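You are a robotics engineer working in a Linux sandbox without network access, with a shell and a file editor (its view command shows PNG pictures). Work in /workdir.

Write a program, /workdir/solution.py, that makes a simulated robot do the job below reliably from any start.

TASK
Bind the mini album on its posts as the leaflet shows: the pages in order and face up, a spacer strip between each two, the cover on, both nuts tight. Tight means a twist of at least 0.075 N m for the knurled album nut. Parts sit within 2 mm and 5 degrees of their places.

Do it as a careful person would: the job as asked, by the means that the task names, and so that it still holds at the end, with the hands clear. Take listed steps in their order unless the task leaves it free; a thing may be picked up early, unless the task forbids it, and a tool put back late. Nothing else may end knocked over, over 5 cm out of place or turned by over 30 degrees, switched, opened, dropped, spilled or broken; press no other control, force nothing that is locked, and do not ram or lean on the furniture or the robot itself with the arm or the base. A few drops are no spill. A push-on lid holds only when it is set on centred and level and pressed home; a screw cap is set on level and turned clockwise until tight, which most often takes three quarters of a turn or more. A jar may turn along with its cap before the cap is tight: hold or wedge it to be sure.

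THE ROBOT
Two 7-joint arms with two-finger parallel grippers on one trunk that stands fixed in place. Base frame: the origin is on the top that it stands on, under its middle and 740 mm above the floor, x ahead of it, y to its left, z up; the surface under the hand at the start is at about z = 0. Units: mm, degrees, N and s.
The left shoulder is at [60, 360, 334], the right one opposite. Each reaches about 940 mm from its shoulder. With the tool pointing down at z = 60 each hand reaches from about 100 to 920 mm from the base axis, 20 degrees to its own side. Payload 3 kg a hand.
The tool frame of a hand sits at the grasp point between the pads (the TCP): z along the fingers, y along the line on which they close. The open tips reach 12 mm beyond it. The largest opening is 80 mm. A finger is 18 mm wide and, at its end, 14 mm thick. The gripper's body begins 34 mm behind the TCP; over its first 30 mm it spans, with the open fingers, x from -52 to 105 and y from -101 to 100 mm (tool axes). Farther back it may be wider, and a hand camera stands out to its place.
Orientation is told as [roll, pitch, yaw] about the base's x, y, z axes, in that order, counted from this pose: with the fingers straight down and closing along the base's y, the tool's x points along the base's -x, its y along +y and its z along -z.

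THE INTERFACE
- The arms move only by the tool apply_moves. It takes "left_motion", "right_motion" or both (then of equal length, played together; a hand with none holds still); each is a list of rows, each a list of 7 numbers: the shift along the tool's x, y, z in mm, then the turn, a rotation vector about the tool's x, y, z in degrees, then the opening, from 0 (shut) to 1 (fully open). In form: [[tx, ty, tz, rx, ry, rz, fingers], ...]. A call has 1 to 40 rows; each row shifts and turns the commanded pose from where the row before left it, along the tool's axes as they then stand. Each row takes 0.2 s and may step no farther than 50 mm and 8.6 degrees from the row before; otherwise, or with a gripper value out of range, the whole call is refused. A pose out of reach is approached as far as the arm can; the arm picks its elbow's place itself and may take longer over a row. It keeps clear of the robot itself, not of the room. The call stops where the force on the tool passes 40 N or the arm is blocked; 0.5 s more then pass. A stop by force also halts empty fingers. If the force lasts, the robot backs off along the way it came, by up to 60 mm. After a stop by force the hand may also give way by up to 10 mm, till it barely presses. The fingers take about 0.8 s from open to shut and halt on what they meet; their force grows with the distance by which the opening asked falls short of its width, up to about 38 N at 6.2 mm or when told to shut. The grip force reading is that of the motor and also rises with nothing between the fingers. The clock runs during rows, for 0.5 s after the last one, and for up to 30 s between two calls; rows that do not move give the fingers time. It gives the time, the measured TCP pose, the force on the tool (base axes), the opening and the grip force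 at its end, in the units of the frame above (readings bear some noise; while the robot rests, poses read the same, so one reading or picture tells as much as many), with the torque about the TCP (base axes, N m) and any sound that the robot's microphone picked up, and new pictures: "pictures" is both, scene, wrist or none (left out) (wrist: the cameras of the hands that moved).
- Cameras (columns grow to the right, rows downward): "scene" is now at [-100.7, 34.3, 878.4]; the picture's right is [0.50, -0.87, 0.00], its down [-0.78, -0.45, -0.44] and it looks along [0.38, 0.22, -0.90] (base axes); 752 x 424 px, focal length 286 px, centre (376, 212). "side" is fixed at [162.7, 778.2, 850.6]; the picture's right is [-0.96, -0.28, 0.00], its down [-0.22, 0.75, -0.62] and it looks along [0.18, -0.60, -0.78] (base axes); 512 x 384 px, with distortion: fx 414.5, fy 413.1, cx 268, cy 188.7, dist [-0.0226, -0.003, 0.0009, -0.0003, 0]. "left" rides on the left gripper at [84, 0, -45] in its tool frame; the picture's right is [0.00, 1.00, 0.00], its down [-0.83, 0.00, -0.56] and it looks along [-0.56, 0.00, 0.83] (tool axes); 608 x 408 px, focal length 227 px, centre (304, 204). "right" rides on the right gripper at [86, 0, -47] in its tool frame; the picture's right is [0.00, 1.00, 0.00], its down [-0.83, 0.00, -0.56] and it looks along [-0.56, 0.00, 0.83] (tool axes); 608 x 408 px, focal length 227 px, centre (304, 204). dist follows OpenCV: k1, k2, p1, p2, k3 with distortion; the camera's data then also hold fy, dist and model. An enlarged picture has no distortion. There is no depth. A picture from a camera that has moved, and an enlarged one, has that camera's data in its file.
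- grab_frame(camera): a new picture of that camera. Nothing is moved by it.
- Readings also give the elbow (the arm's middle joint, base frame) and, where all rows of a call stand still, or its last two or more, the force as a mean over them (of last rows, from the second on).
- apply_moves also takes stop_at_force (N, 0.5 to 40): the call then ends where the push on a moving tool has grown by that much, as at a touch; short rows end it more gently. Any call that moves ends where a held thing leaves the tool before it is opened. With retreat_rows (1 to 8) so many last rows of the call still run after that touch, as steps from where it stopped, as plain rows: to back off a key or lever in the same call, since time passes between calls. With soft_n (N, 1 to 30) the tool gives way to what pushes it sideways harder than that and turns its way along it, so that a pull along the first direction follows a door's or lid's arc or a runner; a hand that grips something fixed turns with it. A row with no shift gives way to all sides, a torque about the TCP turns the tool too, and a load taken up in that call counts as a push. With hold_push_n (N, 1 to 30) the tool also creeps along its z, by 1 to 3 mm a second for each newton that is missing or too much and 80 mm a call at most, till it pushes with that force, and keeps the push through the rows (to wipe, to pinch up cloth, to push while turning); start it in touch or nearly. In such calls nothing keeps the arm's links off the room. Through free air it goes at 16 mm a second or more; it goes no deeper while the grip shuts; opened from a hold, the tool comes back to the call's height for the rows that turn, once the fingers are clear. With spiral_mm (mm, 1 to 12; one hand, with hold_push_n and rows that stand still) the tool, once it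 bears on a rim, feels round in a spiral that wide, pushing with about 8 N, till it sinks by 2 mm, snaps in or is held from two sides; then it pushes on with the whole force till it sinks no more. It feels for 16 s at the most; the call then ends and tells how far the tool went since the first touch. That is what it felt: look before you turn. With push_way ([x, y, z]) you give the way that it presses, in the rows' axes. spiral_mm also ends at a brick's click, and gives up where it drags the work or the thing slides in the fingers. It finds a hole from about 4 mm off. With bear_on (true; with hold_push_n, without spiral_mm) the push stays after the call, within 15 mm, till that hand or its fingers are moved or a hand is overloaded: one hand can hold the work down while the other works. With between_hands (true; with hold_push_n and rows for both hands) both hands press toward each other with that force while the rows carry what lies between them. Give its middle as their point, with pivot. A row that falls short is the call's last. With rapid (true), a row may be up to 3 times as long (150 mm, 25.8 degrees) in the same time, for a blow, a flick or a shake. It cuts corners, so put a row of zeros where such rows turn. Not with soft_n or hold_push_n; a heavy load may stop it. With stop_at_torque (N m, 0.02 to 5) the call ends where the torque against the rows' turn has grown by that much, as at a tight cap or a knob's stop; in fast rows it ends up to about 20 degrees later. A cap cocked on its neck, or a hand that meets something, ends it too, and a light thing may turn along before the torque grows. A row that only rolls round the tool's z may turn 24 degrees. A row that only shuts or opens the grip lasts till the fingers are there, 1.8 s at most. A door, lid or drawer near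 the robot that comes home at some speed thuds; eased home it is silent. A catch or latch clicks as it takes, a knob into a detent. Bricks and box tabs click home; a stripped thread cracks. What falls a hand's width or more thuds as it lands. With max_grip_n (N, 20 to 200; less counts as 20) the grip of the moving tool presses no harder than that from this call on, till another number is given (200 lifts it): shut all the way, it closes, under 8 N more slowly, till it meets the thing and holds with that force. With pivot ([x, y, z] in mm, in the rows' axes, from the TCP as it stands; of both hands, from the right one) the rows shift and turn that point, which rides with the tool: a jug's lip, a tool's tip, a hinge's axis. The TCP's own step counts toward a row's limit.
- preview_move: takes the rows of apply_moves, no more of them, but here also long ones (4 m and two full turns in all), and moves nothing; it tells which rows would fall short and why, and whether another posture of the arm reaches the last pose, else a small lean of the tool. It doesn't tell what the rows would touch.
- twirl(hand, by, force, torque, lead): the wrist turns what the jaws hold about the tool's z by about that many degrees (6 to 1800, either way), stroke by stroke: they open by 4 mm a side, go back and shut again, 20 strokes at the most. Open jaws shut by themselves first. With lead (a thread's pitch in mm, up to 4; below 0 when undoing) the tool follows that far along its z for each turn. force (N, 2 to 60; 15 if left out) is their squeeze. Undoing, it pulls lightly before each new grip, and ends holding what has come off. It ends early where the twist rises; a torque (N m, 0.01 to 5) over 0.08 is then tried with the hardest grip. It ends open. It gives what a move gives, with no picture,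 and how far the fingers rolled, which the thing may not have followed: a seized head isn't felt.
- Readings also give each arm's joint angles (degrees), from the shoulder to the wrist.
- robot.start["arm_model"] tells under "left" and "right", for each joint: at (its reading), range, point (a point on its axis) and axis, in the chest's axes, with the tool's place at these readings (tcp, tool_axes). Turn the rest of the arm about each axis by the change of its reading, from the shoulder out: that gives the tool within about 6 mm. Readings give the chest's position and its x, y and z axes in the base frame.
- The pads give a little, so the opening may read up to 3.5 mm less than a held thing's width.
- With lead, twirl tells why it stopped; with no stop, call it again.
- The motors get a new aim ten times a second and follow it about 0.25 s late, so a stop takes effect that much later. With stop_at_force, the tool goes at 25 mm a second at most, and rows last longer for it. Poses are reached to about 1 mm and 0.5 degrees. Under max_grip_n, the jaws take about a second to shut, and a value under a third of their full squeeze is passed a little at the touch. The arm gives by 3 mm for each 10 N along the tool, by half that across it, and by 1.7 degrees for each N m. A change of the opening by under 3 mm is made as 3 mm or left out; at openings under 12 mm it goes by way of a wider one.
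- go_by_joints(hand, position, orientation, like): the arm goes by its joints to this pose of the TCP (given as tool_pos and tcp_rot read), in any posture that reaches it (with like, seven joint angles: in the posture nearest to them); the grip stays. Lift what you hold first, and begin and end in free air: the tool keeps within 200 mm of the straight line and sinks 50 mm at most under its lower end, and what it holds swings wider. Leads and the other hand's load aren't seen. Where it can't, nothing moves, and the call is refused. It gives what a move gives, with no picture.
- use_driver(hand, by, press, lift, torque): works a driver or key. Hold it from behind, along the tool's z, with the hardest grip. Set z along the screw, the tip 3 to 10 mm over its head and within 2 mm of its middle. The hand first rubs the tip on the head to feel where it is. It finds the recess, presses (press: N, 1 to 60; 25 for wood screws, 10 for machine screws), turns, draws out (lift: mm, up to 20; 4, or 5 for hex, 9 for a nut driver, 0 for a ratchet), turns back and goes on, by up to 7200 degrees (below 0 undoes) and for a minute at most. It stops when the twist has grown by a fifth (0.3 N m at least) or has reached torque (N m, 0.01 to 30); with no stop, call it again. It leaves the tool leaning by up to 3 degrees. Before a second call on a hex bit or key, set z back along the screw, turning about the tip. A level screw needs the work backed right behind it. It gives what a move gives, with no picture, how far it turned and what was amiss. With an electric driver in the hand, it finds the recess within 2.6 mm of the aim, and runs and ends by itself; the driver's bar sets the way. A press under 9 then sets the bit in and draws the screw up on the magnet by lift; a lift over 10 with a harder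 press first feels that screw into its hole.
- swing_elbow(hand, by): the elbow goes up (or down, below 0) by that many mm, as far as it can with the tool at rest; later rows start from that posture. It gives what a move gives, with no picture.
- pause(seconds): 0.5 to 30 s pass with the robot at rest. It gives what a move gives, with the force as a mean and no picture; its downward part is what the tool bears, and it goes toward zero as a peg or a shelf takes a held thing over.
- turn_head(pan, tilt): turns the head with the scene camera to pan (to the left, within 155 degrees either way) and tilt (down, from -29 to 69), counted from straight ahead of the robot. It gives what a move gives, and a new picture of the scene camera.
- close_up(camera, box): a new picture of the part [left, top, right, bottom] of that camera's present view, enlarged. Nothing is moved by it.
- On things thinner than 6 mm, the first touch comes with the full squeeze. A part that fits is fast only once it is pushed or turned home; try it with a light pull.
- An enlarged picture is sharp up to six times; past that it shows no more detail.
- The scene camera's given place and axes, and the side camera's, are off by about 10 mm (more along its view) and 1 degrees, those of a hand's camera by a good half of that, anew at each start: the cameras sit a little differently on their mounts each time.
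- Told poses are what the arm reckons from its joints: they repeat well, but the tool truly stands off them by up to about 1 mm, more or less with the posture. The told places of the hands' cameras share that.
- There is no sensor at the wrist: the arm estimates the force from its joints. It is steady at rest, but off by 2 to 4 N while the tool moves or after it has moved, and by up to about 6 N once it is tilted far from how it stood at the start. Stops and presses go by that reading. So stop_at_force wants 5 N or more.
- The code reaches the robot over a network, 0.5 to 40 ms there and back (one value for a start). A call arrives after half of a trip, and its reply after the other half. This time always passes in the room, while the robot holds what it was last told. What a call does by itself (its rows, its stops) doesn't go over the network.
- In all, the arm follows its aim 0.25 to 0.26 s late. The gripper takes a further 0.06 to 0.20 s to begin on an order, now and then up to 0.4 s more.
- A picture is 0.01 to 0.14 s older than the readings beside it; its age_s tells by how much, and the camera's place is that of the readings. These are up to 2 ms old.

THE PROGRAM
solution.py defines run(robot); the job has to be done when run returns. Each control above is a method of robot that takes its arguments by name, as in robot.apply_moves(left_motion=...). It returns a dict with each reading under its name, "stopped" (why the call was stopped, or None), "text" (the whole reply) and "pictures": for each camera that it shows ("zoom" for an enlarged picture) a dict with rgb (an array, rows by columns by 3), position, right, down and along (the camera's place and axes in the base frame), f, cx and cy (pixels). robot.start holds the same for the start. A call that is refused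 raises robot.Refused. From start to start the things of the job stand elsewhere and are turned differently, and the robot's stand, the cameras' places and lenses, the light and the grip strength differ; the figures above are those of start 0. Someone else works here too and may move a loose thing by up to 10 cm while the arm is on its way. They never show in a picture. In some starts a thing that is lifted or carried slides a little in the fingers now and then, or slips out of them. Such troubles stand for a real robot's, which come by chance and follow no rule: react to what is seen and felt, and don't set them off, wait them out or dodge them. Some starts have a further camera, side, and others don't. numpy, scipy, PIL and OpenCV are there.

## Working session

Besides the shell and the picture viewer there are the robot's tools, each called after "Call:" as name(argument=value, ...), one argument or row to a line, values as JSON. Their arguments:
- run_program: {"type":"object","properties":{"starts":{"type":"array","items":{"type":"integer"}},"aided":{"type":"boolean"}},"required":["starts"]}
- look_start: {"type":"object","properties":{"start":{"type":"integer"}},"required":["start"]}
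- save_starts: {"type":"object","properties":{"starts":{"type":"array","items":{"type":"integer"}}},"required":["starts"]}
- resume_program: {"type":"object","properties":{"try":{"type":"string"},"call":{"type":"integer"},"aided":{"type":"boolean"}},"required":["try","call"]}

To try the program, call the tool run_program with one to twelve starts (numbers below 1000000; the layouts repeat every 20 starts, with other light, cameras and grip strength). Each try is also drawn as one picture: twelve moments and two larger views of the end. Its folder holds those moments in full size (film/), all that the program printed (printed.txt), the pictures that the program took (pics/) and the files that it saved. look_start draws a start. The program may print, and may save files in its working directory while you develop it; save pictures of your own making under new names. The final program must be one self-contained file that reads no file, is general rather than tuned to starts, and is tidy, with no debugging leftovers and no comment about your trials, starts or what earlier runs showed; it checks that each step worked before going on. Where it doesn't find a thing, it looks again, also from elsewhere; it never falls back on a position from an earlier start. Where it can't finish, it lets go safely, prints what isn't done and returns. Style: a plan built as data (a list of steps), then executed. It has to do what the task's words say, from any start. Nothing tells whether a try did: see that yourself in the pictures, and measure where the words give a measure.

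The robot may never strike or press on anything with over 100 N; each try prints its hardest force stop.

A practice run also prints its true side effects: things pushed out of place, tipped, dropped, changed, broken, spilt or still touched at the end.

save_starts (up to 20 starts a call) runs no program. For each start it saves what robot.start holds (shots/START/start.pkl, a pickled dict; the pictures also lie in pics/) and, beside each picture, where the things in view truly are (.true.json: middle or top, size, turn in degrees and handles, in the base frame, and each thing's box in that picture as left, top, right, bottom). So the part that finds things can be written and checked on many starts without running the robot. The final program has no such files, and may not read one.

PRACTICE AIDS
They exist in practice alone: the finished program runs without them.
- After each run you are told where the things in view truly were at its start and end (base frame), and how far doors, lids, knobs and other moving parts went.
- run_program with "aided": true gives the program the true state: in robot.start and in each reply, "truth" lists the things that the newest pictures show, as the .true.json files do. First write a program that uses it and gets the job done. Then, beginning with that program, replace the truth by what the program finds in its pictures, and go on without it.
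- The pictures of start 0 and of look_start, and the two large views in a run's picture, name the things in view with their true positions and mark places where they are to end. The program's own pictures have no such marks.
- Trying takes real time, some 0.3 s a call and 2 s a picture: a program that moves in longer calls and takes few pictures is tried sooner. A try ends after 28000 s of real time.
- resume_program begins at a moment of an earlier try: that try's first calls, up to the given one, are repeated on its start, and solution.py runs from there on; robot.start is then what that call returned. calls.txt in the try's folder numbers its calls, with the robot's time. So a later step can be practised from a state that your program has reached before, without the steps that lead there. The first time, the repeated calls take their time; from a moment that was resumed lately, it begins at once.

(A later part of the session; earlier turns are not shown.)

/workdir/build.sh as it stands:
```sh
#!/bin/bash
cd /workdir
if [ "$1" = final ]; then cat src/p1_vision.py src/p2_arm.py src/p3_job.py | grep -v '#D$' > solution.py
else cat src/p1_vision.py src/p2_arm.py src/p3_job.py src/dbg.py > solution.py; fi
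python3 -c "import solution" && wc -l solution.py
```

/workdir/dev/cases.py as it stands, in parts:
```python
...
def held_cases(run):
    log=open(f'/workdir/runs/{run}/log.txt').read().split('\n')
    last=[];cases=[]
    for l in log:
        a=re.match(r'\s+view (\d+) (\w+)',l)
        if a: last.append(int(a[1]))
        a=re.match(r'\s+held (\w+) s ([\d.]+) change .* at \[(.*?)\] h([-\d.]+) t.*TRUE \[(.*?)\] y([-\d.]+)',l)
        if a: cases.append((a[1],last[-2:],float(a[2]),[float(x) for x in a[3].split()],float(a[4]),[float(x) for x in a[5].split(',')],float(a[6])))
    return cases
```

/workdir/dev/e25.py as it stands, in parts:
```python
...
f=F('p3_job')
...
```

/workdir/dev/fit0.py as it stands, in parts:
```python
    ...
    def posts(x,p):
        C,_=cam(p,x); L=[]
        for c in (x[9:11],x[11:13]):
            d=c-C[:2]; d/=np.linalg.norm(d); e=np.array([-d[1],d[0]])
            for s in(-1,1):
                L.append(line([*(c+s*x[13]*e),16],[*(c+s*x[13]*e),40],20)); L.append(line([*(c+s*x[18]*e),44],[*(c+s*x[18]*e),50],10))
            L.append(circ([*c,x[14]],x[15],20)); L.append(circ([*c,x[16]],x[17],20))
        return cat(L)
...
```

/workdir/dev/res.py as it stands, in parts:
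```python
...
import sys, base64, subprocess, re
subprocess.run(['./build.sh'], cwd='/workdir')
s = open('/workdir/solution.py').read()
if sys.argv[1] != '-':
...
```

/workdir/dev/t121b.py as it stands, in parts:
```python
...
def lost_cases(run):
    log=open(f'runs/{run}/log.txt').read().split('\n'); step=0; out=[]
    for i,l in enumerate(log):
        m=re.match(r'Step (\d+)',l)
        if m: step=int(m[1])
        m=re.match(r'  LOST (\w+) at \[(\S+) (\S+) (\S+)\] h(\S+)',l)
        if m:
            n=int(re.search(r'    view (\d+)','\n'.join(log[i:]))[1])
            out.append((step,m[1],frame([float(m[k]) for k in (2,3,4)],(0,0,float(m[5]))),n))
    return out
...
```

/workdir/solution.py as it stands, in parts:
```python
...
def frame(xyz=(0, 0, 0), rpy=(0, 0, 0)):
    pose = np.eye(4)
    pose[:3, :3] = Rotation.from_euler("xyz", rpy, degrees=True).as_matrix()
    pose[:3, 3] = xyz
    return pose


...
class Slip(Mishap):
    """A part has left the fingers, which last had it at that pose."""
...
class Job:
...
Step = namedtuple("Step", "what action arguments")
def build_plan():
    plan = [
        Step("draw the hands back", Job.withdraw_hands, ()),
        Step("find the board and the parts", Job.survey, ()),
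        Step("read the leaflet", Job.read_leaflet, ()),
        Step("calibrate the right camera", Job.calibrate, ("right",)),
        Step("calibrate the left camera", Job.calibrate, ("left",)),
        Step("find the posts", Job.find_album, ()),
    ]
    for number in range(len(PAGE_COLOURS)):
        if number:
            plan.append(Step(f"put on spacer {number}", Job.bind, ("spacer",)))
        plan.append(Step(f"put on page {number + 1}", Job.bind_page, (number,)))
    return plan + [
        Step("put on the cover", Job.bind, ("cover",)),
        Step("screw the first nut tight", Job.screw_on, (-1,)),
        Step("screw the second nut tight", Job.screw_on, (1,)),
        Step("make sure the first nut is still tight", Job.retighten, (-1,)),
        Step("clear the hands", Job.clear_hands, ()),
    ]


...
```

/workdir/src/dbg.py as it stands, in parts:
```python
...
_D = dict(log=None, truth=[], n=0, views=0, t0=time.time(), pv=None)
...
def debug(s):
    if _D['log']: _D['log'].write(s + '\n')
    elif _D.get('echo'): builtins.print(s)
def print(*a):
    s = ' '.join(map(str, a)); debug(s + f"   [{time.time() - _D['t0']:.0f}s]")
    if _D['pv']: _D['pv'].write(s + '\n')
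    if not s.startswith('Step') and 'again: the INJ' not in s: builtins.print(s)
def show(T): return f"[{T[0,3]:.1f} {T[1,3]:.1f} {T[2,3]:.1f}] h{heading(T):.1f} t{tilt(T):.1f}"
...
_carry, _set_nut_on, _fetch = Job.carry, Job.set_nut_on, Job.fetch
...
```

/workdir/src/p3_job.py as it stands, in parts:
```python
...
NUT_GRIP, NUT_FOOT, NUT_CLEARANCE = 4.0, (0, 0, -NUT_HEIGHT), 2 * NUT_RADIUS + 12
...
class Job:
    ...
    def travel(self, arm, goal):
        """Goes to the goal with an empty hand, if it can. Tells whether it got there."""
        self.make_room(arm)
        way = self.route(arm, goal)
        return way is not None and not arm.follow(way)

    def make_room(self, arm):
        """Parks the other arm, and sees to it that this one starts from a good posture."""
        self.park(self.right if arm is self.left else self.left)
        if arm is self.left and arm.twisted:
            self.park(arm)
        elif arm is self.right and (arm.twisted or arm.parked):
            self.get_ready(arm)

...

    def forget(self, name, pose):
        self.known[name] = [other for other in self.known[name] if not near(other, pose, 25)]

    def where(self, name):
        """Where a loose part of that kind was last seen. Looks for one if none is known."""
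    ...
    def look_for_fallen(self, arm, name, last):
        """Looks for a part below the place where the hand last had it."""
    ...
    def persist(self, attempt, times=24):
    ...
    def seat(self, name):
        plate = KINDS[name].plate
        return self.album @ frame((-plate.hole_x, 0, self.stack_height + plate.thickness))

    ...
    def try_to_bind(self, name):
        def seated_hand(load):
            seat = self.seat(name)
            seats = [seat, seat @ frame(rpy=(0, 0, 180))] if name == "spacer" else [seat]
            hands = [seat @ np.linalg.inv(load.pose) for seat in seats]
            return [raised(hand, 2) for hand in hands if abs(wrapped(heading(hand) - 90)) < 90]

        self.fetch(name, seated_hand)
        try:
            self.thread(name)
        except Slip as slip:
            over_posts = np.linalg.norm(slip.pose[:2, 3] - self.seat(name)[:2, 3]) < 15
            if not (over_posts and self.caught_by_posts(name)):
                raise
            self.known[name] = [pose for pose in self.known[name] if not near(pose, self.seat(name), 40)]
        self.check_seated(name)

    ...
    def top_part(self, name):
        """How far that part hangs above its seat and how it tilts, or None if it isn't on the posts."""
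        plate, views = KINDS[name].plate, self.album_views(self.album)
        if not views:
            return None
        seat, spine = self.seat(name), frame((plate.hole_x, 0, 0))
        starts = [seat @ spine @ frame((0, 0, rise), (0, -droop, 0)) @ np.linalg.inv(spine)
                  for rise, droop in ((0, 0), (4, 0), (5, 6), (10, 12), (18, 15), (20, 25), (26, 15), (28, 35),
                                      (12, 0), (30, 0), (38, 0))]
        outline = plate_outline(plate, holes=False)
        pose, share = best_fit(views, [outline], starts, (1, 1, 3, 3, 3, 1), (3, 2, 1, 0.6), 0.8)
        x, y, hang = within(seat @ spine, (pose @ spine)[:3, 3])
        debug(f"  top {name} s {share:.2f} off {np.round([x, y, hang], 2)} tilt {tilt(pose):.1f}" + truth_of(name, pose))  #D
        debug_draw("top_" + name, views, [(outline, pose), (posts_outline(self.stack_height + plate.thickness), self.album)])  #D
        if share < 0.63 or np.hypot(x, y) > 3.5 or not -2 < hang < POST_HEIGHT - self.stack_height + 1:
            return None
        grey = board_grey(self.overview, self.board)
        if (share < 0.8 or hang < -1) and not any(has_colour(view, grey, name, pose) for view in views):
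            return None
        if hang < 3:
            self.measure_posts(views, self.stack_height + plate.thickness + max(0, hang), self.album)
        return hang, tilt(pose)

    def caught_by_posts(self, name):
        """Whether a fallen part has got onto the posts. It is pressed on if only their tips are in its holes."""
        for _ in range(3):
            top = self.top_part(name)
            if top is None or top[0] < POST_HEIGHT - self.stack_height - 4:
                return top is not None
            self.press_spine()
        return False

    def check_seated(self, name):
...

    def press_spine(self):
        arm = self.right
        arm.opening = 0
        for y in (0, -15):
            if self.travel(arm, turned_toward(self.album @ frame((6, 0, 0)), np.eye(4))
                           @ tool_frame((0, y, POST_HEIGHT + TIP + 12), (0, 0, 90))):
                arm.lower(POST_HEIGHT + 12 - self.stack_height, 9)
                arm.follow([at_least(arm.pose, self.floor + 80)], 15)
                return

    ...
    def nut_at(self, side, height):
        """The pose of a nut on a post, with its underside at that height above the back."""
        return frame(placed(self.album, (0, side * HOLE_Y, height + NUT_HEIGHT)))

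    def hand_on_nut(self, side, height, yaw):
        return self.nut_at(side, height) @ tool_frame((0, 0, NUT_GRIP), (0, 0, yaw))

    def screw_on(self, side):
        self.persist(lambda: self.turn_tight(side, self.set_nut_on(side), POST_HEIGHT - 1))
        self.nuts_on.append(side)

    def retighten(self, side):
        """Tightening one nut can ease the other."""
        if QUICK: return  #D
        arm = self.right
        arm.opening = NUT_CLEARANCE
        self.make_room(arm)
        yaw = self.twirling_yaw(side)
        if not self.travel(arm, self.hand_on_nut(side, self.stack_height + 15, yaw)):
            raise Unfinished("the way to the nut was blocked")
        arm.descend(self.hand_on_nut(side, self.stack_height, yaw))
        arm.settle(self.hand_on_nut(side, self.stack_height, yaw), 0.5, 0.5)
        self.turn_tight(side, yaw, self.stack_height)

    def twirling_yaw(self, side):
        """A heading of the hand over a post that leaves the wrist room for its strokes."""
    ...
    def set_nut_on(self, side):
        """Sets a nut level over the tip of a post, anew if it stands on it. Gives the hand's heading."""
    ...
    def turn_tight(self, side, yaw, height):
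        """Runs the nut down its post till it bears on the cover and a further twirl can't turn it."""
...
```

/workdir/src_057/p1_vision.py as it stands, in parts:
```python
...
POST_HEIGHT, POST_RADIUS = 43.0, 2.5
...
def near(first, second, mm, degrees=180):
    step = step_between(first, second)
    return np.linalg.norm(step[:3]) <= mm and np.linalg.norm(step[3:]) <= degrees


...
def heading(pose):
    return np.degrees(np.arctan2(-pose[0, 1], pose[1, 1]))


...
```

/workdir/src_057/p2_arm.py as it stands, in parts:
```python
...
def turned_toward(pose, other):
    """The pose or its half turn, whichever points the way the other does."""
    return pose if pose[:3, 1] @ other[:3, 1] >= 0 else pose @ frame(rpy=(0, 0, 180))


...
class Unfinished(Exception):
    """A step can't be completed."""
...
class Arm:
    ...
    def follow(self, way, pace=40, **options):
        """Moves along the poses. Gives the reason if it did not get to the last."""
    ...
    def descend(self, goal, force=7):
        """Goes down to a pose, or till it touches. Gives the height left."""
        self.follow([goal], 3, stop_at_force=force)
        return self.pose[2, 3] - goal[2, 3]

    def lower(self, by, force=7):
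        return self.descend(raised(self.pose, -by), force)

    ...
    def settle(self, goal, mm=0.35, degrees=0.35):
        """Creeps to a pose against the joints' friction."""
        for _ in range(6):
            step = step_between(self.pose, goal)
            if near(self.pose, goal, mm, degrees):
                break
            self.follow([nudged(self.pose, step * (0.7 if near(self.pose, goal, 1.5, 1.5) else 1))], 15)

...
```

```bash
cd /workdir/runs; for s in 50000 43002 43019 43006; do echo "=== $s"; grep -n "INJECT hover drop nut" 058_start$s/log.txt; n=$(grep -n "INJECT hover drop nut" 058_start$s/log.txt | head -1 | cut -d: -f1); sed -n "$((n-3)),$((n+45))p" 058_start$s/log.txt | grep -v "view \|drawn\|by joints" | cut -c1-200; done
```

```text
=== 50000
432:  INJECT hover drop nut back 0 stack 35.0
  close nut [380.7 130.0 18.0] h-0.0 t0.2 s 0.79  TRUE [380.0, 130.0, 12.0] y-90.0 t0 z[6.0, 18.0]
  grip overlap 8.4 width 17.9 hand [381.5 130.1 21.7] h90.0 t0.3
  INJECT hover drop nut back 0 stack 35.0
  LOST nut at [299.1 130.9 74.4] h-0.0 t0.5 t 782.4
  fell to [299.7 130.2 60.2] h-0.0 t0.8  TRUE [299.0, 130.0, 58.0] y-90.0 t0 z[52.0, 64.0]
  Trying again: the nut slipped out of the fingers   [921s]
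  choice ('right', True, 0.0, 4.0, 0.0, 90.0, 0.0) [45.4, 23.6, 10.3, 112.8, 19.2, 59.9, 43.5]
  look nut [299.2 129.8 64.0] h0.0 t0.5  TRUE [299.0, 130.0, 58.0] y-90.0 t0 z[52.0, 64.0]
  choice ('right', True, 0.0, 4.0, 0.0, 90.0, 0.0) [44.4, 19.3, 19.0, 128.1, -11.2, 33.9, -18.4]
  close nut [299.4 129.8 64.0] h0.0 t0.2 s 0.80  TRUE [299.0, 130.0, 58.0] y-90.0 t0 z[52.0, 64.0]
  grip overlap 8.5 width 17.9 hand [299.4 130.2 68.2] h90.1 t0.1
  held nut s 0.84 change [ 0.45  0.29 -0.34 -3.64 -0.05 -0.01] at [300.2 130.7 73.6] h-0.0 t3.2  TRUE [300.0, 131.0, 68.0] y-90.0 t3 z[61.0, 74.0]
  Trying again: the nut has shifted in the fingers   [955s]
    short right [384.0 133.7 63.6] h90.1 t4.5 of [380.9 129.8 47.4] h90.1 t3.5 ', tilt: [9.6, 60.3]'
    short right [335.7 -22.2 34.2] h89.9 t2.9 of [339.6 -18.5 47.4] h90.1 t3.5 ', tilt: [9.6, 60.3]'
  held nut s 0.52 change [ 0.34  4.77  4.42 13.45  2.2   0.58] at [257.0 -13.7 48.0] h0.1 t13.5  TRUE [256.0, -16.0, 45.0] y-77.0 t54 z[32.0, 57.0]
  again 2 s 0.38 moved [ 7.8 -1.6  0.6 -0.   0.  -0.3]
  choice ('right', True, 0.0, 4.0, 0.0, 90.0, 0.0) [43.3, 30.7, 19.6, 116.5, -17.5, 35.7, -15.0]
  look nut [253.9 -5.3 18.4] h0.0 t0.1  TRUE [253.0, -5.0, 12.0] y-93.0 t0 z[6.0, 18.0]
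  choice ('right', True, 0.0, 4.0, 0.0, 90.0, 0.0) [33.1, 7.9, 24.5, 156.7, -11.3, 16.5, -21.9]
  close nut [254.0 -5.3 18.4] h0.0 t0.0 s 0.78  TRUE [253.0, -5.0, 12.0] y-93.0 t0 z[6.0, 18.0]
  grip overlap 8.5 width 17.9 hand [254.7 -5.1 22.0] h90.2 t0.2
  held nut s 0.87 change [ 0.73 -0.45 -0.27 -0.07 -0.59 -0.02] at [298.7 131.3 74.8] h-0.0 t0.6  TRUE [298.0, 132.0, 69.0] y-93.0 t1 z[63.0, 75.0]
  held nut s 0.85 change [-0.33 -0.17  0.33 -0.01  0.09 -0.  ] at [298.4 131.5 69.9] h-0.0 t0.7  TRUE [298.0, 132.0, 64.0] y-93.0 t1 z[58.0, 70.0]
  nut down [299.6 131.2 62.6] h-0.1 t0.5 post [299.  130.8  65.9]
  twirl [297.8 131.0 65.6] h89.7 t0.0 w 29.4 ', tilt: [9.6, 60.3]\nfingers rolled: 360.0\nstrokes: 4' T [-0.26, -0.12, 0.2]
  nut s 0.84 -0.5 -40.4 41.3 tilt 5.6 expected 41.2 stack 35.0  TRUE [299.0, 131.0, 58.0] y-97.0 t6 z[51.0, 65.0]
Step 18: screw the second nut tight   [1144s]
=== 43002
459:  INJECT hover drop nut back 0 stack 35.0
  close nut [380.2 130.0 18.3] h-0.0 t0.3 s 0.78  TRUE [380.0, 130.0, 12.0] y-90.0 t0 z[6.0, 18.0]
  grip overlap 8.3 width 18.4 hand [380.1 129.8 22.0] h89.9 t0.2
  INJECT hover drop nut back 0 stack 35.0
  LOST nut at [299.0 131.7 74.6] h-0.0 t0.1 t 836.1
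  fell to [299.9 129.0 60.0] h-0.0 t0.6  TRUE [299.0, 130.0, 58.0] y-90.0 t0 z[52.0, 64.0]
  Trying again: the nut slipped out of the fingers   [994s]
  choice ('right', True, 0.0, 4.0, 0.0, 90.0, 0.0) [46.0, 23.7, 9.7, 112.3, 19.2, 60.3, 43.6]
  look nut [299.2 129.4 64.4] h0.0 t0.6  TRUE [299.0, 130.0, 58.0] y-90.0 t0 z[52.0, 64.0]
  choice ('right', True, 0.0, 4.0, 0.0, 90.0, 0.0) [44.9, 19.1, 18.5, 128.6, -10.6, 33.7, -18.6]
  close nut [299.1 129.5 64.2] h0.0 t0.4 s 0.84  TRUE [299.0, 130.0, 58.0] y-90.0 t0 z[52.0, 64.0]
  grip overlap 8.6 width 18.4 hand [299.0 129.5 67.6] h90.2 t0.2
  held nut s 0.92 change [ 0.4   0.13 -0.33 -6.22 -0.09 -0.01] at [298.6 131.3 75.0] h-0.0 t6.2  TRUE [298.0, 131.0, 69.0] y-89.0 t6 z[62.0, 76.0]
  Trying again: the nut has shifted in the fingers   [1031s]
    short right [383.6 131.1 59.2] h90.1 t6.6 of [381.5 129.8 47.1] h90.2 t6.5 ', tilt: [23.7, 63.0]'
    short right [337.4 -20.3 36.1] h90.1 t6.2 of [340.1 -18.6 47.1] h90.2 t6.5 ', tilt: [23.7, 63.0]'
  held nut s 0.93 change [-0.23 -0.1   7.97 -0.71 -0.57 -0.02] at [255.8 -19.9 51.2] h-0.2 t1.2  TRUE [256.0, -20.0, 45.0] y-88.0 t1 z[39.0, 51.0]
    stopped right [256.2 -18.7 20.1] h90.5 t7.2 w 18.4: stopped in row 4 (right hand): the force on the tool passed its limit at 40 N (the readings are from after the
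  again 2 s 0.46 moved [8.  8.3 0.4 0.1 0.  0.1]
  choice ('right', True, 0.0, 4.0, 0.0, 90.0, 0.0) [40.6, 31.1, 22.2, 116.6, -19.5, 35.5, -14.2]
  look nut [256.1 -19.0 18.9] h0.0 t0.3  TRUE [256.0, -19.0, 12.0] y-87.0 t0 z[6.0, 18.0]
  choice ('right', True, 0.0, 4.0, 0.0, 90.0, 0.0) [29.2, 6.5, 28.6, 156.8, -10.4, 17.8, -22.5]
  close nut [256.1 -18.8 18.6] h0.0 t0.2 s 0.78  TRUE [256.0, -19.0, 12.0] y-87.0 t0 z[6.0, 18.0]
  grip overlap 6.9 width 18.4 hand [256.8 -19.1 23.6] h89.7 t0.0
  held nut s 0.90 change [-0.04  0.03  0.07  0.03 -0.16 -0.01] at [298.8 131.3 73.2] h0.5 t0.6  TRUE [299.0, 132.0, 67.0] y-87.0 t0 z[61.0, 73.0]
  held nut s 0.86 change [ 0.38 -0.1  -0.19  0.08  0.03 -0.02] at [299.4 130.8 70.1] h0.5 t0.2  TRUE [299.0, 131.0, 64.0] y-87.0 t0 z[58.0, 70.0]
  nut down [299.2 130.3 63.0] h-0.0 t0.3 post [299.3 130.6  66.7]
  twirl [300.0 129.7 65.4] h109.6 t0.4 w 0.0 ', tilt: [23.7, 63.0]\nstops so far: 1, the hardest at 40 N\nfingers rolled: 160.0\nstrokes: 2\nstopped: the grip shut on nothing' T [-0.08, 0.01, 0.07]
  nut s 0.00 0.0 -40.0 41.6 tilt 0.0 expected 41.6 stack 35.0  TRUE [299.0, 130.0, 12.0] y114.0 t0 z[6.0, 18.0]
=== 43019
479:  INJECT hover drop nut back 7 stack 35.0
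547:  INJECT hover drop nut back 0 stack 35.0
  close nut [330.5 109.4 18.5] h-0.0 t0.2 s 0.79  TRUE [330.0, 110.0, 12.0] y-90.0 t0 z[6.0, 18.0]
  grip overlap 8.2 width 18.2 hand [331.0 108.3 22.4] h89.7 t0.0
  INJECT hover drop nut back 7 stack 35.0
  LOST nut at [254.3 36.2 74.6] h0.5 t0.1 t 912.0
  fell to [326.8 29.1 26.5] h0.0 t0.3  TRUE [311.0, 45.0, 16.0] y-164.0 t61 z[1.0, 30.0]
  Trying again: the nut slipped out of the fingers   [1109s]
  choice ('right', True, 0.0, 4.0, 0.0, 90.0, 0.0) [56.6, 9.0, -3.1, 133.7, 24.8, 55.8, 36.2]
  look nut [330.7 28.3 19.5] h-0.0 t0.7  TRUE [330.0, 30.0, 12.0] y-89.0 t0 z[6.0, 18.0]
  choice ('right', True, 0.0, 4.0, 0.0, 90.0, 0.0) [54.6, 14.1, 1.0, 142.8, -1.0, 23.1, -33.7]
  close nut [330.9 29.1 18.7] h-0.0 t0.3 s 0.78  TRUE [330.0, 30.0, 12.0] y-89.0 t0 z[6.0, 18.0]
    stopped right [331.3 29.0 34.9] h89.9 t0.2 w 32.7: stopped in row 3 (right hand): the force on the tool changed by as much as was asked; the commanded pose now l
    stopped right [331.4 28.8 35.1] h89.9 t0.2 w 32.7: stopped in row 3 (right hand): the force on the tool changed by as much as was asked; the commanded pose now l
  grip overlap -4.4 width 32.7 hand [331.4 28.8 35.1] h89.9 t0.2
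  Trying again: the fingers did not get hold of the nut   [1144s]
  again 2 s 0.94 moved [ 0.  -0.1 -0.   0.   0.1 -0.4]
  posts [249.5 70.3 11.8] h0.0 t0.0 s 0.87  TRUE [230.0, 71.0, 30.0] y-90.0 t0 z[6.0, 53.0]
  choice ('right', True, 0.0, 4.0, 0.0, 135.0, 0.0) [59.1, 15.4, 3.3, 140.6, -2.1, 23.9, -25.6]
  look nut [331.4 28.6 19.5] h-0.0 t0.6  TRUE [330.0, 30.0, 12.0] y-89.0 t0 z[6.0, 18.0]
  choice ('right', True, 0.0, 4.0, 0.0, 135.0, 0.0) [46.8, 15.6, 7.6, 142.3, -5.2, 22.3, -76.3]
  close nut [331.0 28.9 18.6] h-0.0 t0.2 s 0.79  TRUE [330.0, 30.0, 12.0] y-89.0 t0 z[6.0, 18.0]
  grip overlap 8.3 width 17.8 hand [331.4 29.6 22.4] h135.2 t0.4
  held nut s 0.86 change [ 0.13 -0.06  0.   -0.15 -0.19 -0.1 ] at [249.7 30.4 75.0] h-45.4 t0.3  TRUE [249.0, 31.0, 69.0] y-135.0 t1 z[62.0, 75.0]
  held nut s 0.76 change [ 0.21 -0.21 -0.76  0.01  0.03 -0.  ] at [249.4 30.2 70.9] h-45.0 t0.2  TRUE [249.0, 31.0, 65.0] y-135.0 t0 z[59.0, 71.0]
    stopped right [249.8 30.3 68.2] h90.1 t0.0 w 17.8: stopped in row 2 (right hand): the force on the tool changed by as much as was asked; the commanded pose now l
  nut down [250.0 29.9 64.0] h-45.1 t0.1 post [249.6  30.3  66.8]
  twirl [249.5 30.4 67.6] h89.5 t0.6 w 29.0 ', tilt: [7.2, 63.8]\nfingers rolled: 360.0\nstrokes: 4' T [-0.02, -0.23, 0.05]
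  nut s 0.83 0.4 -40.9 39.9 tilt 0.3 expected 41.2 stack 35.0  TRUE [249.0, 30.0, 57.0] y-135.0 t0 z[51.0, 63.0]
Step 18: screw the second nut tight   [1305s]
  t 994 857
  seen nut: [308.7 33.5 17.3] h0.0 t0.3
=== 43006
649:  INJECT hover drop nut back 0 stack 35.0
  close nut [330.2 229.3 18.2] h0.0 t0.3 s 0.77  TRUE [330.0, 230.0, 12.0] y-90.0 t0 z[6.0, 18.0]
  grip overlap 7.8 width 18.0 hand [329.9 229.2 22.5] h44.8 t0.4
  INJECT hover drop nut back 0 stack 35.0
  LOST nut at [249.3 230.9 73.6] h45.0 t0.2 t 1150.3
  fell to [249.4 229.6 60.1] h45.0 t0.4  TRUE [249.0, 230.0, 58.0] y-45.0 t0 z[52.0, 64.0]
  Trying again: the nut slipped out of the fingers   [1486s]
  choice ('right', True, 0.0, 4.0, 0.0, 90.0, 0.0) [51.3, 33.4, 14.4, 98.1, 16.4, 61.8, 54.8]
  look nut [249.1 228.9 64.2] h45.0 t0.8  TRUE [249.0, 230.0, 58.0] y-45.0 t0 z[52.0, 64.0]
  choice ('right', True, 0.0, 4.0, 0.0, 90.0, 0.0) [51.4, 30.0, 21.8, 111.7, -16.8, 41.4, -6.8]
  close nut [248.7 229.0 63.7] h45.0 t0.4 s 0.81  TRUE [249.0, 230.0, 58.0] y-45.0 t0 z[52.0, 64.0]
  grip overlap 8.1 width 18.0 hand [249.3 229.5 67.5] h89.6 t0.2
  held nut s 0.88 change [ 0.02  0.32  0.18 -1.63 -0.06  0.01] at [249.2 230.3 74.1] h0.5 t1.2  TRUE [249.0, 231.0, 68.0] y-45.0 t1 z[62.0, 74.0]
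  held nut s 0.88 change [-0.25 -0.08  0.14  0.22  0.01 -0.01] at [249.1 231.0 70.1] h0.5 t1.2  TRUE [249.0, 232.0, 64.0] y-45.0 t1 z[58.0, 70.0]
    stopped right [249.6 231.6 68.8] h90.0 t0.3 w 18.0: stopped in row 2 (right hand): the force on the tool changed by as much as was asked; the commanded pose now l
  nut down [249.4 231.4 65.2] h0.4 t1.4 post [249.1 230.2  65.9]
    stopped right [249.4 230.5 68.6] h89.9 t0.4 w 18.0: stopped in row 2 (right hand): the force on the tool changed by as much as was asked; the commanded pose now l
  nut down [249.2 230.4 65.0] h0.3 t0.8 post [249.1 230.2  65.9]
  nut down [248.9 231.2 64.0] h0.4 t1.2 post [249.1 230.2  65.9]
  twirl [249.8 231.6 66.4] h90.2 t0.4 w 29.0 ', tilt: [20.9, 63.7]\nfingers rolled: 360.0\nstrokes: 4' T [0.03, 0.02, 0.07]
  nut s 0.91 0.1 -38.6 40.2 tilt 0.2 expected 41.2 stack 35.0  TRUE [249.0, 233.0, 57.0] y-45.0 t0 z[51.0, 63.0]
Step 18: screw the second nut tight   [1732s]
  t 1223 1027
  seen nut: [362.7 247.6 15.1] h0.0 t0.3
  choice ('right', True, 0.0, 4.0, 0.0, 90.0, 0.0) [44.7, 23.6, 16.0, 91.6, 15.4, 78.8, 55.3]
  look nut [361.6 246.2 18.7] h0.0 t0.6  TRUE [361.0, 247.0, 12.0] y-99.0 t0 z[6.0, 18.0]
  choice ('right', True, 0.0, 4.0, 0.0, 90.0, 0.0) [45.3, 43.6, 20.8, 95.5, -20.7, 44.7, -14.2]
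  close nut [361.3 246.3 18.0] h0.0 t0.2 s 0.77  TRUE [361.0, 247.0, 12.0] y-99.0 t0 z[6.0, 18.0]
  grip overlap 8.0 width 18.0 hand [361.1 246.3 21.9] h89.7 t0.2
    stopped right [334.8 261.8 73.9] h106.9 t0.2 w 0.0: stopped in row 7 (right hand): the held thing left the tool; the commanded pose is now the measured one
  LOST nut at [334.8 261.8 70.0] h17.2 t0.1 t 1244.5
  fell to [348.0 254.3 14.0] h0.0 t0.5  TRUE [347.0, 255.0, 12.0] y-97.0 t0 z[6.0, 18.0]
```

```bash
cd /workdir/runs; for s in 43008 43004 43011 43001 43013; do echo "=== $s"; n=$(grep -n "INJECT hover drop" 058_start$s/log.txt | tail -1 | cut -d: -f1); sed -n "$((n-3)),$((n+60))p" 058_start$s/log.txt | grep -v "view \|by joints" | cut -c1-200 | head -32; done
```

```text
=== 43008
  close pink [340.2 81.4 16.9] h0.1 t0.2 s 1.00  TRUE [340.0, 81.0, 18.0] y-90.0 t0 z[14.0, 21.0]
    drawn d016
  grip overlap 4.3 width 52.9 hand [340.7 81.3 24.8] h90.4 t0.4
  INJECT hover drop pink back 13 stack 7.0
  LOST pink at [267.7 270.0 64.4] h-0.2 t0.2 t 421.2
    drawn d017
  fell to [268.0 270.1 21.7] h-0.3 t1.8  TRUE [268.0, 270.0, 22.0] y-90.0 t0 z[18.0, 25.0]
  top pink s 0.64 off [ 0.44  1.31 -2.  ] tilt 2.0  TRUE [268.0, 270.0, 22.0] y-90.0 t0 z[18.0, 25.0]
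    drawn d018
  posts [298.3 269.6 10.9] h0.0 t0.0 s 0.84  TRUE [280.0, 270.0, 30.0] y-90.0 t0 z[6.0, 53.0]
  top pink s 0.58 off [-1.03 -2.15 13.33] tilt 1.1  TRUE [268.0, 270.0, 22.0] y-90.0 t0 z[18.0, 25.0]
    drawn d019
  top pink s 0.60 off [ 0.67  1.64 -2.25] tilt 1.8  TRUE [268.0, 271.0, 22.0] y-90.0 t0 z[18.0, 25.0]
    drawn d020
  top pink s 0.63 off [-0.47 -1.25 13.  ] tilt 0.4  TRUE [268.0, 271.0, 22.0] y-90.0 t0 z[18.0, 25.0]
    drawn d021
  top pink s 0.60 off [ 0.98 -0.11 -1.5 ] tilt 2.7  TRUE [268.0, 272.0, 22.0] y-90.0 t0 z[18.0, 25.0]
    drawn d022
Stopped: the pink does not lie flat on the stack   [627s]
Not done: put on page 2; put on spacer 2; put on page 3; put on spacer 3; put on page 4; put on spacer 4; put on page 5; put on the cover; screw the first nut tight; screw the second nut tight; make s
=== 43004
  close purple [339.8 359.4 16.8] h-0.2 t0.2 s 0.99  TRUE [340.0, 360.0, 16.0] y-90.0 t0 z[14.0, 17.0]
    drawn d054
  grip overlap 5.0 width 52.9 hand [339.9 359.6 23.8] h89.7 t0.1
  INJECT hover drop purple back 0 stack 28.0
  LOST purple at [280.0 169.7 65.1] h0.2 t0.2 t 976.8
    drawn d055
  fell to [278.0 170.4 48.6] h-2.1 t13.2  TRUE [279.0, 171.0, 47.0] y-92.0 t15 z[35.0, 59.0]
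  top purple s 0.97 off [-2.06 -0.   10.81] tilt 14.5  TRUE [279.0, 171.0, 47.0] y-92.0 t15 z[35.0, 59.0]
    drawn d056
  top purple s 0.97 off [-1.96 -0.19 11.04] tilt 14.7  TRUE [279.0, 171.0, 47.0] y-92.0 t15 z[35.0, 59.0]
    drawn d057
    stopped right [304.3 170.0 63.6] h89.8 t0.2 w 0.0: stopped in row 7 (right hand): the force on the tool changed by as much as was asked; the commanded pose now l
  top purple s 0.96 off [-2.27  0.28 10.73] tilt 14.1  TRUE [278.0, 171.0, 47.0] y-92.0 t14 z[35.0, 59.0]
    drawn d058
    stopped right [303.9 170.9 63.6] h89.9 t0.4 w 0.0: stopped in row 8 (right hand): the force on the tool changed by as much as was asked; the commanded pose now l
  top purple s 0.92 off [-2.25 -0.05 11.14] tilt 14.4  TRUE [278.0, 171.0, 47.0] y-92.0 t14 z[35.0, 59.0]
    drawn d059
    stopped right [304.1 170.6 63.6] h90.0 t0.1 w 0.0: stopped in row 8 (right hand): the force on the tool changed by as much as was asked; the commanded pose now l
  top purple s 0.94 off [-2.66  0.6  10.58] tilt 14.6  TRUE [278.0, 172.0, 47.0] y-93.0 t15 z[35.0, 59.0]
    drawn d060
    stopped right [304.8 170.3 63.7] h89.9 t0.3 w 0.0: stopped in row 8 (right hand): the force on the tool changed by as much as was asked; the commanded pose now l
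Stopped: the purple does not lie flat on the stack   [1197s]
Not done: put on page 5; put on the cover; screw the first nut tight; screw the second nut tight; make sure the first nut is still tight; clear the hands   [1197s]
=== 43011
  close yellow [256.1 -19.7 17.3] h-0.1 t0.1 s 0.99  TRUE [255.0, -20.0, 18.0] y-90.0 t0 z[14.0, 21.0]
    drawn d031
  grip overlap 5.7 width 52.8 hand [255.7 -19.5 23.7] h90.0 t0.1
  INJECT hover drop yellow back 0 stack 21.0
  LOST yellow at [282.0 170.8 66.4] h-0.0 t0.4 t 621.8
    drawn d032
  fell to [280.6 171.1 46.5] h-0.4 t27.8  TRUE [279.0, 171.0, 46.0] y-90.0 t29 z[30.0, 62.0]
  top yellow s 0.69 off [-2.14  0.81 16.89] tilt 25.3  TRUE [279.0, 171.0, 46.0] y-90.0 t29 z[30.0, 62.0]
    drawn d033
  top yellow s 0.69 off [-2.14  0.87 16.67] tilt 25.0  TRUE [279.0, 171.0, 46.0] y-90.0 t29 z[30.0, 62.0]
    drawn d034
    stopped right [306.7 170.8 68.6] h89.8 t0.1 w 0.0: stopped in row 5 (right hand): the force on the tool changed by as much as was asked; the commanded pose now l
  top yellow s 0.59 off [-0.37 -0.01 23.6 ] tilt 29.0  TRUE [278.0, 171.0, 46.0] y-90.0 t29 z[29.0, 62.0]
    drawn d035
    stopped right [306.5 170.9 68.9] h89.7 t0.3 w 0.0: stopped in row 6 (right hand): the force on the tool changed by as much as was asked; the commanded pose now l
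  top yellow s 0.49 off [ 0.96  0.43 21.88] tilt 25.2  TRUE [276.0, 171.0, 45.0] y-91.0 t30 z[28.0, 62.0]
    drawn d036
    stopped right [306.3 171.2 68.8] h89.8 t0.1 w 0.0: stopped in row 6 (right hand): the force on the tool changed by as much as was asked; the commanded pose now l
  top yellow s 0.51 off [-0.72  1.32 27.08] tilt 37.2  TRUE [275.0, 172.0, 45.0] y-89.0 t30 z[28.0, 62.0]
    drawn d037
    stopped right [307.0 171.5 68.4] h89.8 t0.1 w 0.0: stopped in row 6 (right hand): the force on the tool changed by as much as was asked; the commanded pose now l
Stopped: the yellow does not lie flat on the stack   [881s]
Not done: put on page 4; put on spacer 4; put on page 5; put on the cover; screw the first nut tight; screw the second nut tight; make sure the first nut is still tight; clear the hands   [881s]
=== 43001
  close blue [339.4 -20.2 17.1] h-0.1 t0.1 s 1.00  TRUE [340.0, -20.0, 18.0] y-90.0 t0 z[14.0, 21.0]
    drawn d001
  grip overlap 5.0 width 53.0 hand [339.1 -20.2 24.1] h90.0 t0.1
  INJECT hover drop blue back 0 stack 0
  LOST blue at [278.8 169.3 66.7] h-0.0 t0.1 t 207.8
    drawn d002
  fell to ?  TRUE [286.0, 169.0, 36.0] y-90.0 t61 z[11.0, 62.0]
  top blue s 0.53 off [ 0.57 -0.27  0.01] tilt 2.8  TRUE [286.0, 169.0, 36.0] y-90.0 t61 z[11.0, 62.0]
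    drawn d003
  Trying again: the blue slipped out of the fingers   [294s]
  seen blue: 
  seen blue: 
  seen blue: 
  seen blue: 
  seen blue: 
  seen blue: 
  seen blue: 
  seen blue: [280.2 164.6 34.2] h179.7 t9.9
  choice ('right', True, 0.0, 7.5, 0.0, 90.0, 0.0) [51.8, 3.9, -0.7, 128.3, 20.8, 65.7, 39.1]
  Trying again: the blue is not where it was   [391s]
  again 2 s 0.63 moved [ 0.4 -0.  -0.1 -0.   0.  -0. ]
  seen blue: 
  seen blue: 
  seen blue: 
  seen blue: 
  seen blue: 
  seen blue: 
  seen blue: 
  seen blue: [280.4 165.7 31.8] h179.4 t9.8
=== 43013
  close blue [340.2 -19.3 17.1] h0.0 t0.3 s 1.00  TRUE [340.0, -20.0, 18.0] y-90.0 t0 z[14.0, 21.0]
    drawn d001
  grip overlap 4.3 width 52.6 hand [340.6 -18.8 24.9] h90.1 t0.4
  INJECT hover drop blue back 0 stack 0
  LOST blue at [279.5 171.6 65.5] h0.3 t0.1 t 205.3
    drawn d002
  fell to ?  TRUE [286.0, 170.0, 36.0] y-90.0 t61 z[11.0, 62.0]
  top blue s 0.62 off [ 0.07  0.07 -2.98] tilt 0.1  TRUE [286.0, 170.0, 36.0] y-90.0 t61 z[11.0, 62.0]
    drawn d003
  Trying again: the blue slipped out of the fingers   [296s]
  seen blue: 
  seen blue: 
  seen blue: 
  seen blue: 
  seen blue: 
  seen blue: 
  seen blue: 
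  seen blue: 
  seen blue: 
Stopped: no loose blue was found   [389s]
Not done: put on page 1; put on spacer 1; put on page 2; put on spacer 2; put on page 3; put on spacer 3; put on page 4; put on spacer 4; put on page 5; put on the cover; screw the first nut tight; sc
```

```bash
cd /workdir; python3 - <<'EOF'
import re
p='src/p3_job.py'; s=open(p).read()

s=s.replace('''                  for rise, droop in ((0, 0), (4, 0), (5, 6), (10, 12), (18, 15), (20, 25), (26, 15), (28, 35),
                                      (12, 0), (30, 0), (38, 0))]
''','''                  for rise, droop in ((0, 0), (4, 0), (5, 6), (10, 12), (18, 15), (20, 25), (26, 15), (12, 0), (30, 0))]
        starts += [turned_toward(pose, seat) for pose in self.known[name]]
''')

s=s.replace('''        """Whether a fallen part has got onto the posts. It is pressed on if only their tips are in its holes."""
        for _ in range(3):
            top = self.top_part(name)
            if top is None or top[0] < POST_HEIGHT - self.stack_height - 4:
                return top is not None
            self.press_spine()
        return False
''','''        """Whether a part that fell over the posts goes down them when pressed. If not, it is sought anew."""
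        for _ in range(2):
            self.press_spine()
            top = self.top_part(name)
            if top and top[0] < 3:
                return True
        self.forget(name, self.seat(name), 40)
        self.look_for_fallen(self.right, name, self.seat(name))
        return False
''')
s=s.replace('''            self.known[name] = [pose for pose in self.known[name] if not near(pose, self.seat(name), 40)]
''','''            self.forget(name, self.seat(name), 40)
''')
s=s.replace('''    def forget(self, name, pose):
        self.known[name] = [other for other in self.known[name] if not near(other, pose, 25)]
''','''    def forget(self, name, pose, radius=25):
        self.known[name] = [other for other in self.known[name] if not near(other, pose, radius)]
''')
s=s.replace('''    def press_spine(self):
        arm = self.right
''','''    def press_spine(self):
        """Presses the shut fingertips down between the posts. A part on their tips is moved round till it drops."""
        arm = self.right
''')
s=s.replace('''                arm.lower(POST_HEIGHT + 12 - self.stack_height, 9)
''','''                if arm.lower(POST_HEIGHT + 12 - self.stack_height, 9) > POST_HEIGHT - self.stack_height - 4:
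                    debug(f"  pressed {show(arm.pose)}")  #D
                    arm.follow([arm.pose], hold_push_n=9, spiral_mm=5)
                    debug(f"  spiral {show(arm.pose)} {arm.reply['text'].split('head pan')[-1]!r}")  #D
                debug(f"  pressed {show(arm.pose)}")  #D
''')

s=s.replace('''        self.persist(lambda: self.turn_tight(side, self.set_nut_on(side), POST_HEIGHT - 1))
        self.nuts_on.append(side)

    def retighten(self, side):
        """Tightening one nut can ease the other."""
        if QUICK: return  #D
        arm = self.right
        arm.opening = NUT_CLEARANCE
        self.make_room(arm)
        yaw = self.twirling_yaw(side)
        if not self.travel(arm, self.hand_on_nut(side, self.stack_height + 15, yaw)):
            raise Unfinished("the way to the nut was blocked")
        arm.descend(self.hand_on_nut(side, self.stack_height, yaw))
        arm.settle(self.hand_on_nut(side, self.stack_height, yaw), 0.5, 0.5)
        self.turn_tight(side, yaw, self.stack_height)
''','''        self.persist(lambda: self.try_to_screw_on(side))
        self.nuts_on.append(side)

    def try_to_screw_on(self, side):
        """A nut that has fallen onto the post is not lifted again, as the album might come along."""
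        on_tip = self.nut_at(side, POST_HEIGHT - 2)
        if near(self.where("nut"), on_tip, 10):
            self.forget("nut", on_tip)
            yaw = self.reach_for_nut(side, POST_HEIGHT - 2)
        else:
            yaw = self.set_nut_on(side)
        self.turn_tight(side, yaw, POST_HEIGHT - 1)

    def retighten(self, side):
        """Tightening one nut can ease the other."""
        if QUICK: return  #D
        self.turn_tight(side, self.reach_for_nut(side, self.stack_height), self.stack_height)

    def reach_for_nut(self, side, height):
        """Brings the open fingers down around a nut on its post. Gives the hand's heading."""
        arm = self.right
        arm.opening = NUT_CLEARANCE
        self.make_room(arm)
        yaw = self.twirling_yaw(side)
        if not self.travel(arm, self.hand_on_nut(side, height + 15, yaw)):
            raise Unfinished("the way to the nut was blocked")
        arm.descend(self.hand_on_nut(side, height, yaw))
        arm.settle(self.hand_on_nut(side, height, yaw), 0.5, 0.5)
        return yaw
''')
open(p,'w').write(s)
EOF
diff <(cat src_057/p3_job.py) src/p3_job.py | head -150
for s in 43004 43011 43001 43008 43013 50000 43002 43019; do echo $s; grep -n "LOST\|^Step" runs/058_start$s/log.txt | tail -3; ls runs/058_start$s/ck* | tail -1; done; head -5 runs/058_start43004/calls.txt
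```

```text
31a32,34
>     def width(self, name):
>         return 2 * TRINKET_RADIUS if self.on_trinket else size_of(name)[0]
> 
33c36
<         return 52 if self.on_trinket else size_of(name)[0] + 14
---
>         return self.width(name) + (24 if self.on_trinket else 14)
36c39
<         return LEAST_WIDTH < width < 45 if self.on_trinket else abs(width - size_of(name)[0] + 1) < 3.5
---
>         return LEAST_WIDTH < width < 45 if self.on_trinket else abs(width - self.width(name) + 1) < 3.5
338,339c341,342
<     def forget(self, name, pose):
<         self.known[name] = [other for other in self.known[name] if not near(other, pose, 25)]
---
>     def forget(self, name, pose, radius=25):
>         self.known[name] = [other for other in self.known[name] if not near(other, pose, radius)]
402c405
<             short = fingers_meet(hand, grip.opening(name), album)
---
>             short = max(fingers_meet(hand, opening, album) for opening in (grip.opening(name), grip.width(name)))
576c579
<         They go down to the board where it lies on that, and stop short of another part that it may lie on.
---
>         They go down to the board where it lies on that, and stay above another part or the album below it.
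585a589
>         hand = raised(hand, fingers_meet(raised(hand, -0.5), grip.width(name), self.album_top()))
797c801
<             if not over_posts or self.top_part(name) is None:
---
>             if not (over_posts and self.caught_by_posts(name)):
799c803
<             self.known[name] = [pose for pose in self.known[name] if not near(pose, self.seat(name), 40)]
---
>             self.forget(name, self.seat(name), 40)
850c854,855
<                   for rise, droop in ((0, 0), (4, 0), (5, 6), (10, 12), (18, 15), (26, 15), (12, 0), (30, 0))]
---
>                   for rise, droop in ((0, 0), (4, 0), (5, 6), (10, 12), (18, 15), (20, 25), (26, 15), (12, 0), (30, 0))]
>         starts += [turned_toward(pose, seat) for pose in self.known[name]]
856c861
<         if share < 0.63 or np.hypot(x, y) > 3.5 or not -2 < hang < POST_HEIGHT - self.stack_height - 2:
---
>         if share < 0.63 or np.hypot(x, y) > 3.5 or not -2 < hang < POST_HEIGHT - self.stack_height + 1:
861c866,867
<         self.measure_posts(views, self.stack_height + plate.thickness + max(0, hang), self.album)
---
>         if hang < 3:
>             self.measure_posts(views, self.stack_height + plate.thickness + max(0, hang), self.album)
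863a870,880
>     def caught_by_posts(self, name):
>         """Whether a part that fell over the posts goes down them when pressed. If not, it is sought anew."""
>         for _ in range(2):
>             self.press_spine()
>             top = self.top_part(name)
>             if top and top[0] < 3:
>                 return True
>         self.forget(name, self.seat(name), 40)
>         self.look_for_fallen(self.right, name, self.seat(name))
>         return False
> 
876a894
>         """Presses the shut fingertips down between the posts. A part on their tips is moved round till it drops."""
881,882c899,904
<                            @ tool_frame((0, y, POST_HEIGHT + TIP + 3), (0, 0, 90))):
<                 arm.lower(POST_HEIGHT + 3 - self.stack_height, 9)
---
>                            @ tool_frame((0, y, POST_HEIGHT + TIP + 12), (0, 0, 90))):
>                 if arm.lower(POST_HEIGHT + 12 - self.stack_height, 9) > POST_HEIGHT - self.stack_height - 4:
>                     debug(f"  pressed {show(arm.pose)}")  #D
>                     arm.follow([arm.pose], hold_push_n=9, spiral_mm=5)
>                     debug(f"  spiral {show(arm.pose)} {arm.reply['text'].split('head pan')[-1]!r}")  #D
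>                 debug(f"  pressed {show(arm.pose)}")  #D
896c918
<         self.persist(lambda: self.turn_tight(side, self.set_nut_on(side), POST_HEIGHT - 1))
---
>         self.persist(lambda: self.try_to_screw_on(side))
898a921,930
>     def try_to_screw_on(self, side):
>         """A nut that has fallen onto the post is not lifted again, as the album might come along."""
>         on_tip = self.nut_at(side, POST_HEIGHT - 2)
>         if near(self.where("nut"), on_tip, 10):
>             self.forget("nut", on_tip)
>             yaw = self.reach_for_nut(side, POST_HEIGHT - 2)
>         else:
>             yaw = self.set_nut_on(side)
>         self.turn_tight(side, yaw, POST_HEIGHT - 1)
> 
901a934,937
>         self.turn_tight(side, self.reach_for_nut(side, self.stack_height), self.stack_height)
> 
>     def reach_for_nut(self, side, height):
>         """Brings the open fingers down around a nut on its post. Gives the hand's heading."""
906c942
<         if not self.travel(arm, self.hand_on_nut(side, self.stack_height + 15, yaw)):
---
>         if not self.travel(arm, self.hand_on_nut(side, height + 15, yaw)):
908,910c944,946
<         arm.descend(self.hand_on_nut(side, self.stack_height, yaw))
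<         arm.settle(self.hand_on_nut(side, self.stack_height, yaw), 0.5, 0.5)
<         self.turn_tight(side, yaw, self.stack_height)
---
>         arm.descend(self.hand_on_nut(side, height, yaw))
>         arm.settle(self.hand_on_nut(side, height, yaw), 0.5, 0.5)
>         return yaw
43004
436:  LOST spacer at [294.2 169.8 67.0] h-0.3 t0.1 t 900.9
476:Step 15: put on page 5   [1112s]
487:  LOST purple at [280.0 169.7 65.1] h0.2 t0.2 t 976.8
runs/058_start43004/ck15.pkl
43011
239:Step 12: put on spacer 3   [619s]
292:Step 13: put on page 4   [785s]
303:  LOST yellow at [282.0 170.8 66.4] h-0.0 t0.4 t 621.8
runs/058_start43011/ck13.pkl
43001
62:Step 6: find the posts   [244s]
71:Step 7: put on page 1   [256s]
82:  LOST blue at [278.8 169.3 66.7] h-0.0 t0.1 t 207.8
runs/058_start43001/ck07.pkl
43008
141:Step 8: put on spacer 1   [427s]
177:Step 9: put on page 2   [503s]
205:  LOST pink at [267.7 270.0 64.4] h-0.2 t0.2 t 421.2
runs/058_start43008/ck09.pkl
43013
62:Step 6: find the posts   [250s]
70:Step 7: put on page 1   [261s]
81:  LOST blue at [279.5 171.6 65.5] h0.3 t0.1 t 205.3
runs/058_start43013/ck07.pkl
50000
422:Step 17: screw the first nut tight   [899s]
433:  LOST nut at [299.1 130.9 74.4] h-0.0 t0.5 t 782.4
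477:Step 18: screw the second nut tight   [1144s]
runs/058_start50000/ck18.pkl
43002
435:  LOST cover at [280.5 170.9 67.6] h-0.0 t0.1 t 799.1
449:Step 17: screw the first nut tight   [966s]
460:  LOST nut at [299.0 131.7 74.6] h-0.0 t0.1 t 836.1
runs/058_start43002/ck17.pkl
43019
480:  LOST nut at [254.3 36.2 74.6] h0.5 t0.1 t 912.0
520:Step 18: screw the second nut tight   [1305s]
548:  LOST nut at [250.0 110.5 75.4] h-45.2 t0.4 t 1066.4
runs/058_start43019/ck18.pkl
1 2.0 s apply_moves
2 3.7 s apply_moves
3 6.0 s go_by_joints
4 6.1 s preview_move
5 8.8 s apply_moves
```

```bash
cd /workdir; cat > dev/res_slip.py <<'EOF'
"""usage: res_slip.py RUN[:nth LOST, default last] ... [NAME=value] : debug build resuming right after a slip"""
import sys, base64, subprocess, re
subprocess.run(['./build.sh'], cwd='/workdir')
s = open('/workdir/solution.py').read()
cases, flags = [], [a for a in sys.argv[1:] if '=' in a]
for a in sys.argv[1:]:
    if '=' in a: continue
    run, _, nth = a.partition(':'); nth = int(nth) if nth else -1
    step, losts = 0, []
    for line in open(f'/workdir/runs/{run}/log.txt'):
        m = re.match(r'Step (\d+)', line)
        if m: step = int(m[1])
        m = re.match(r'  LOST (\w+) at \[(\S+) (\S+) (\S+)\] h(\S+) t\S+ t (\S+)', line)
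        if m: losts.append((step, m[1], [float(v) for v in m.groups()[1:5]], float(m[6])))
    step, name, pose, t = losts[nth]
    calls = [l.split() for l in open(f'/workdir/runs/{run}/calls.txt') if l[0].isdigit()]
    call = next(c for c in calls if float(c[1]) > t + 0.3)
    print(run, step, name, 'call', call)
    b = base64.b64encode(open(f'/workdir/runs/{run}/ck{step:02d}.pkl', 'rb').read()).decode()
    cases.append((float(call[1]), step - 1, b, name, pose))
s += f'''
CASES = {cases!r}
_run, _thread, _carry_to = run, Job.thread, Job.carry_to
def run(robot):
    global RESUME
    t, step, b, name, pose = min(CASES, key=lambda c: abs(c[0] - robot.start['time']))
    RESUME = (0, step, b); _D['slip'] = name, frame(pose[:3], (0, 0, pose[3]))
    robot.apply_moves(right_motion=[[0, 0, -12, 0, 0, 0, 1]] * 3)
    robot.start.update({{k: v for k, v in robot.pause(seconds=0.5).items() if k != 'pictures'}})
    robot.start['pictures'] = {{}}
    _run(robot)
def fetch(self, name, target):
    if 'slip' not in _D: return _fetch(self, name, target)
    if name != 'spacer' and name != 'nut': self.known[name] = []
    if name == 'nut': slip(self)
def slip(self):
    name, last = _D.pop('slip'); self.look_for_fallen(self.right, name, last); raise Slip(name, last)
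def thread(self, name):
    return slip(self) if 'slip' in _D else _thread(self, name)
Job.fetch, Job.thread = fetch, thread
_bind, _screw = Job.bind, Job.screw_on
ONE_STEP = True
def stop_after(f):
    def g(self, a):
        f(self, a)
        if ONE_STEP: raise Unfinished('TEST OK')
    return g
Job.bind, Job.screw_on = stop_after(_bind), stop_after(_screw)
'''
s = s.replace('Step("put on the cover", Job.bind,', 'Step("put on the cover", Job.bind,')
s += '\n' + '\n'.join(flags) + '\n'
open('/workdir/solution.py', 'w').write(s)
EOF
python3 dev/res_slip.py 058_start43004 058_start43011 058_start43001 058_start43008 058_start50000 058_start43019; python3 -c "import solution"
```

```text
2026 solution.py
058_start43004 15 purple call ['843', '977.7', 's', 'apply_moves']
058_start43011 13 yellow call ['500', '622.7', 's', 'apply_moves']
058_start43001 7 blue call ['136', '208.8', 's', 'apply_moves']
058_start43008 9 pink call ['407', '422.1', 's', 'apply_moves']
058_start50000 17 nut call ['710', '783.8', 's', 'apply_moves']
058_start43019 18 nut call ['975', '1067.6', 's', 'apply_moves']
```

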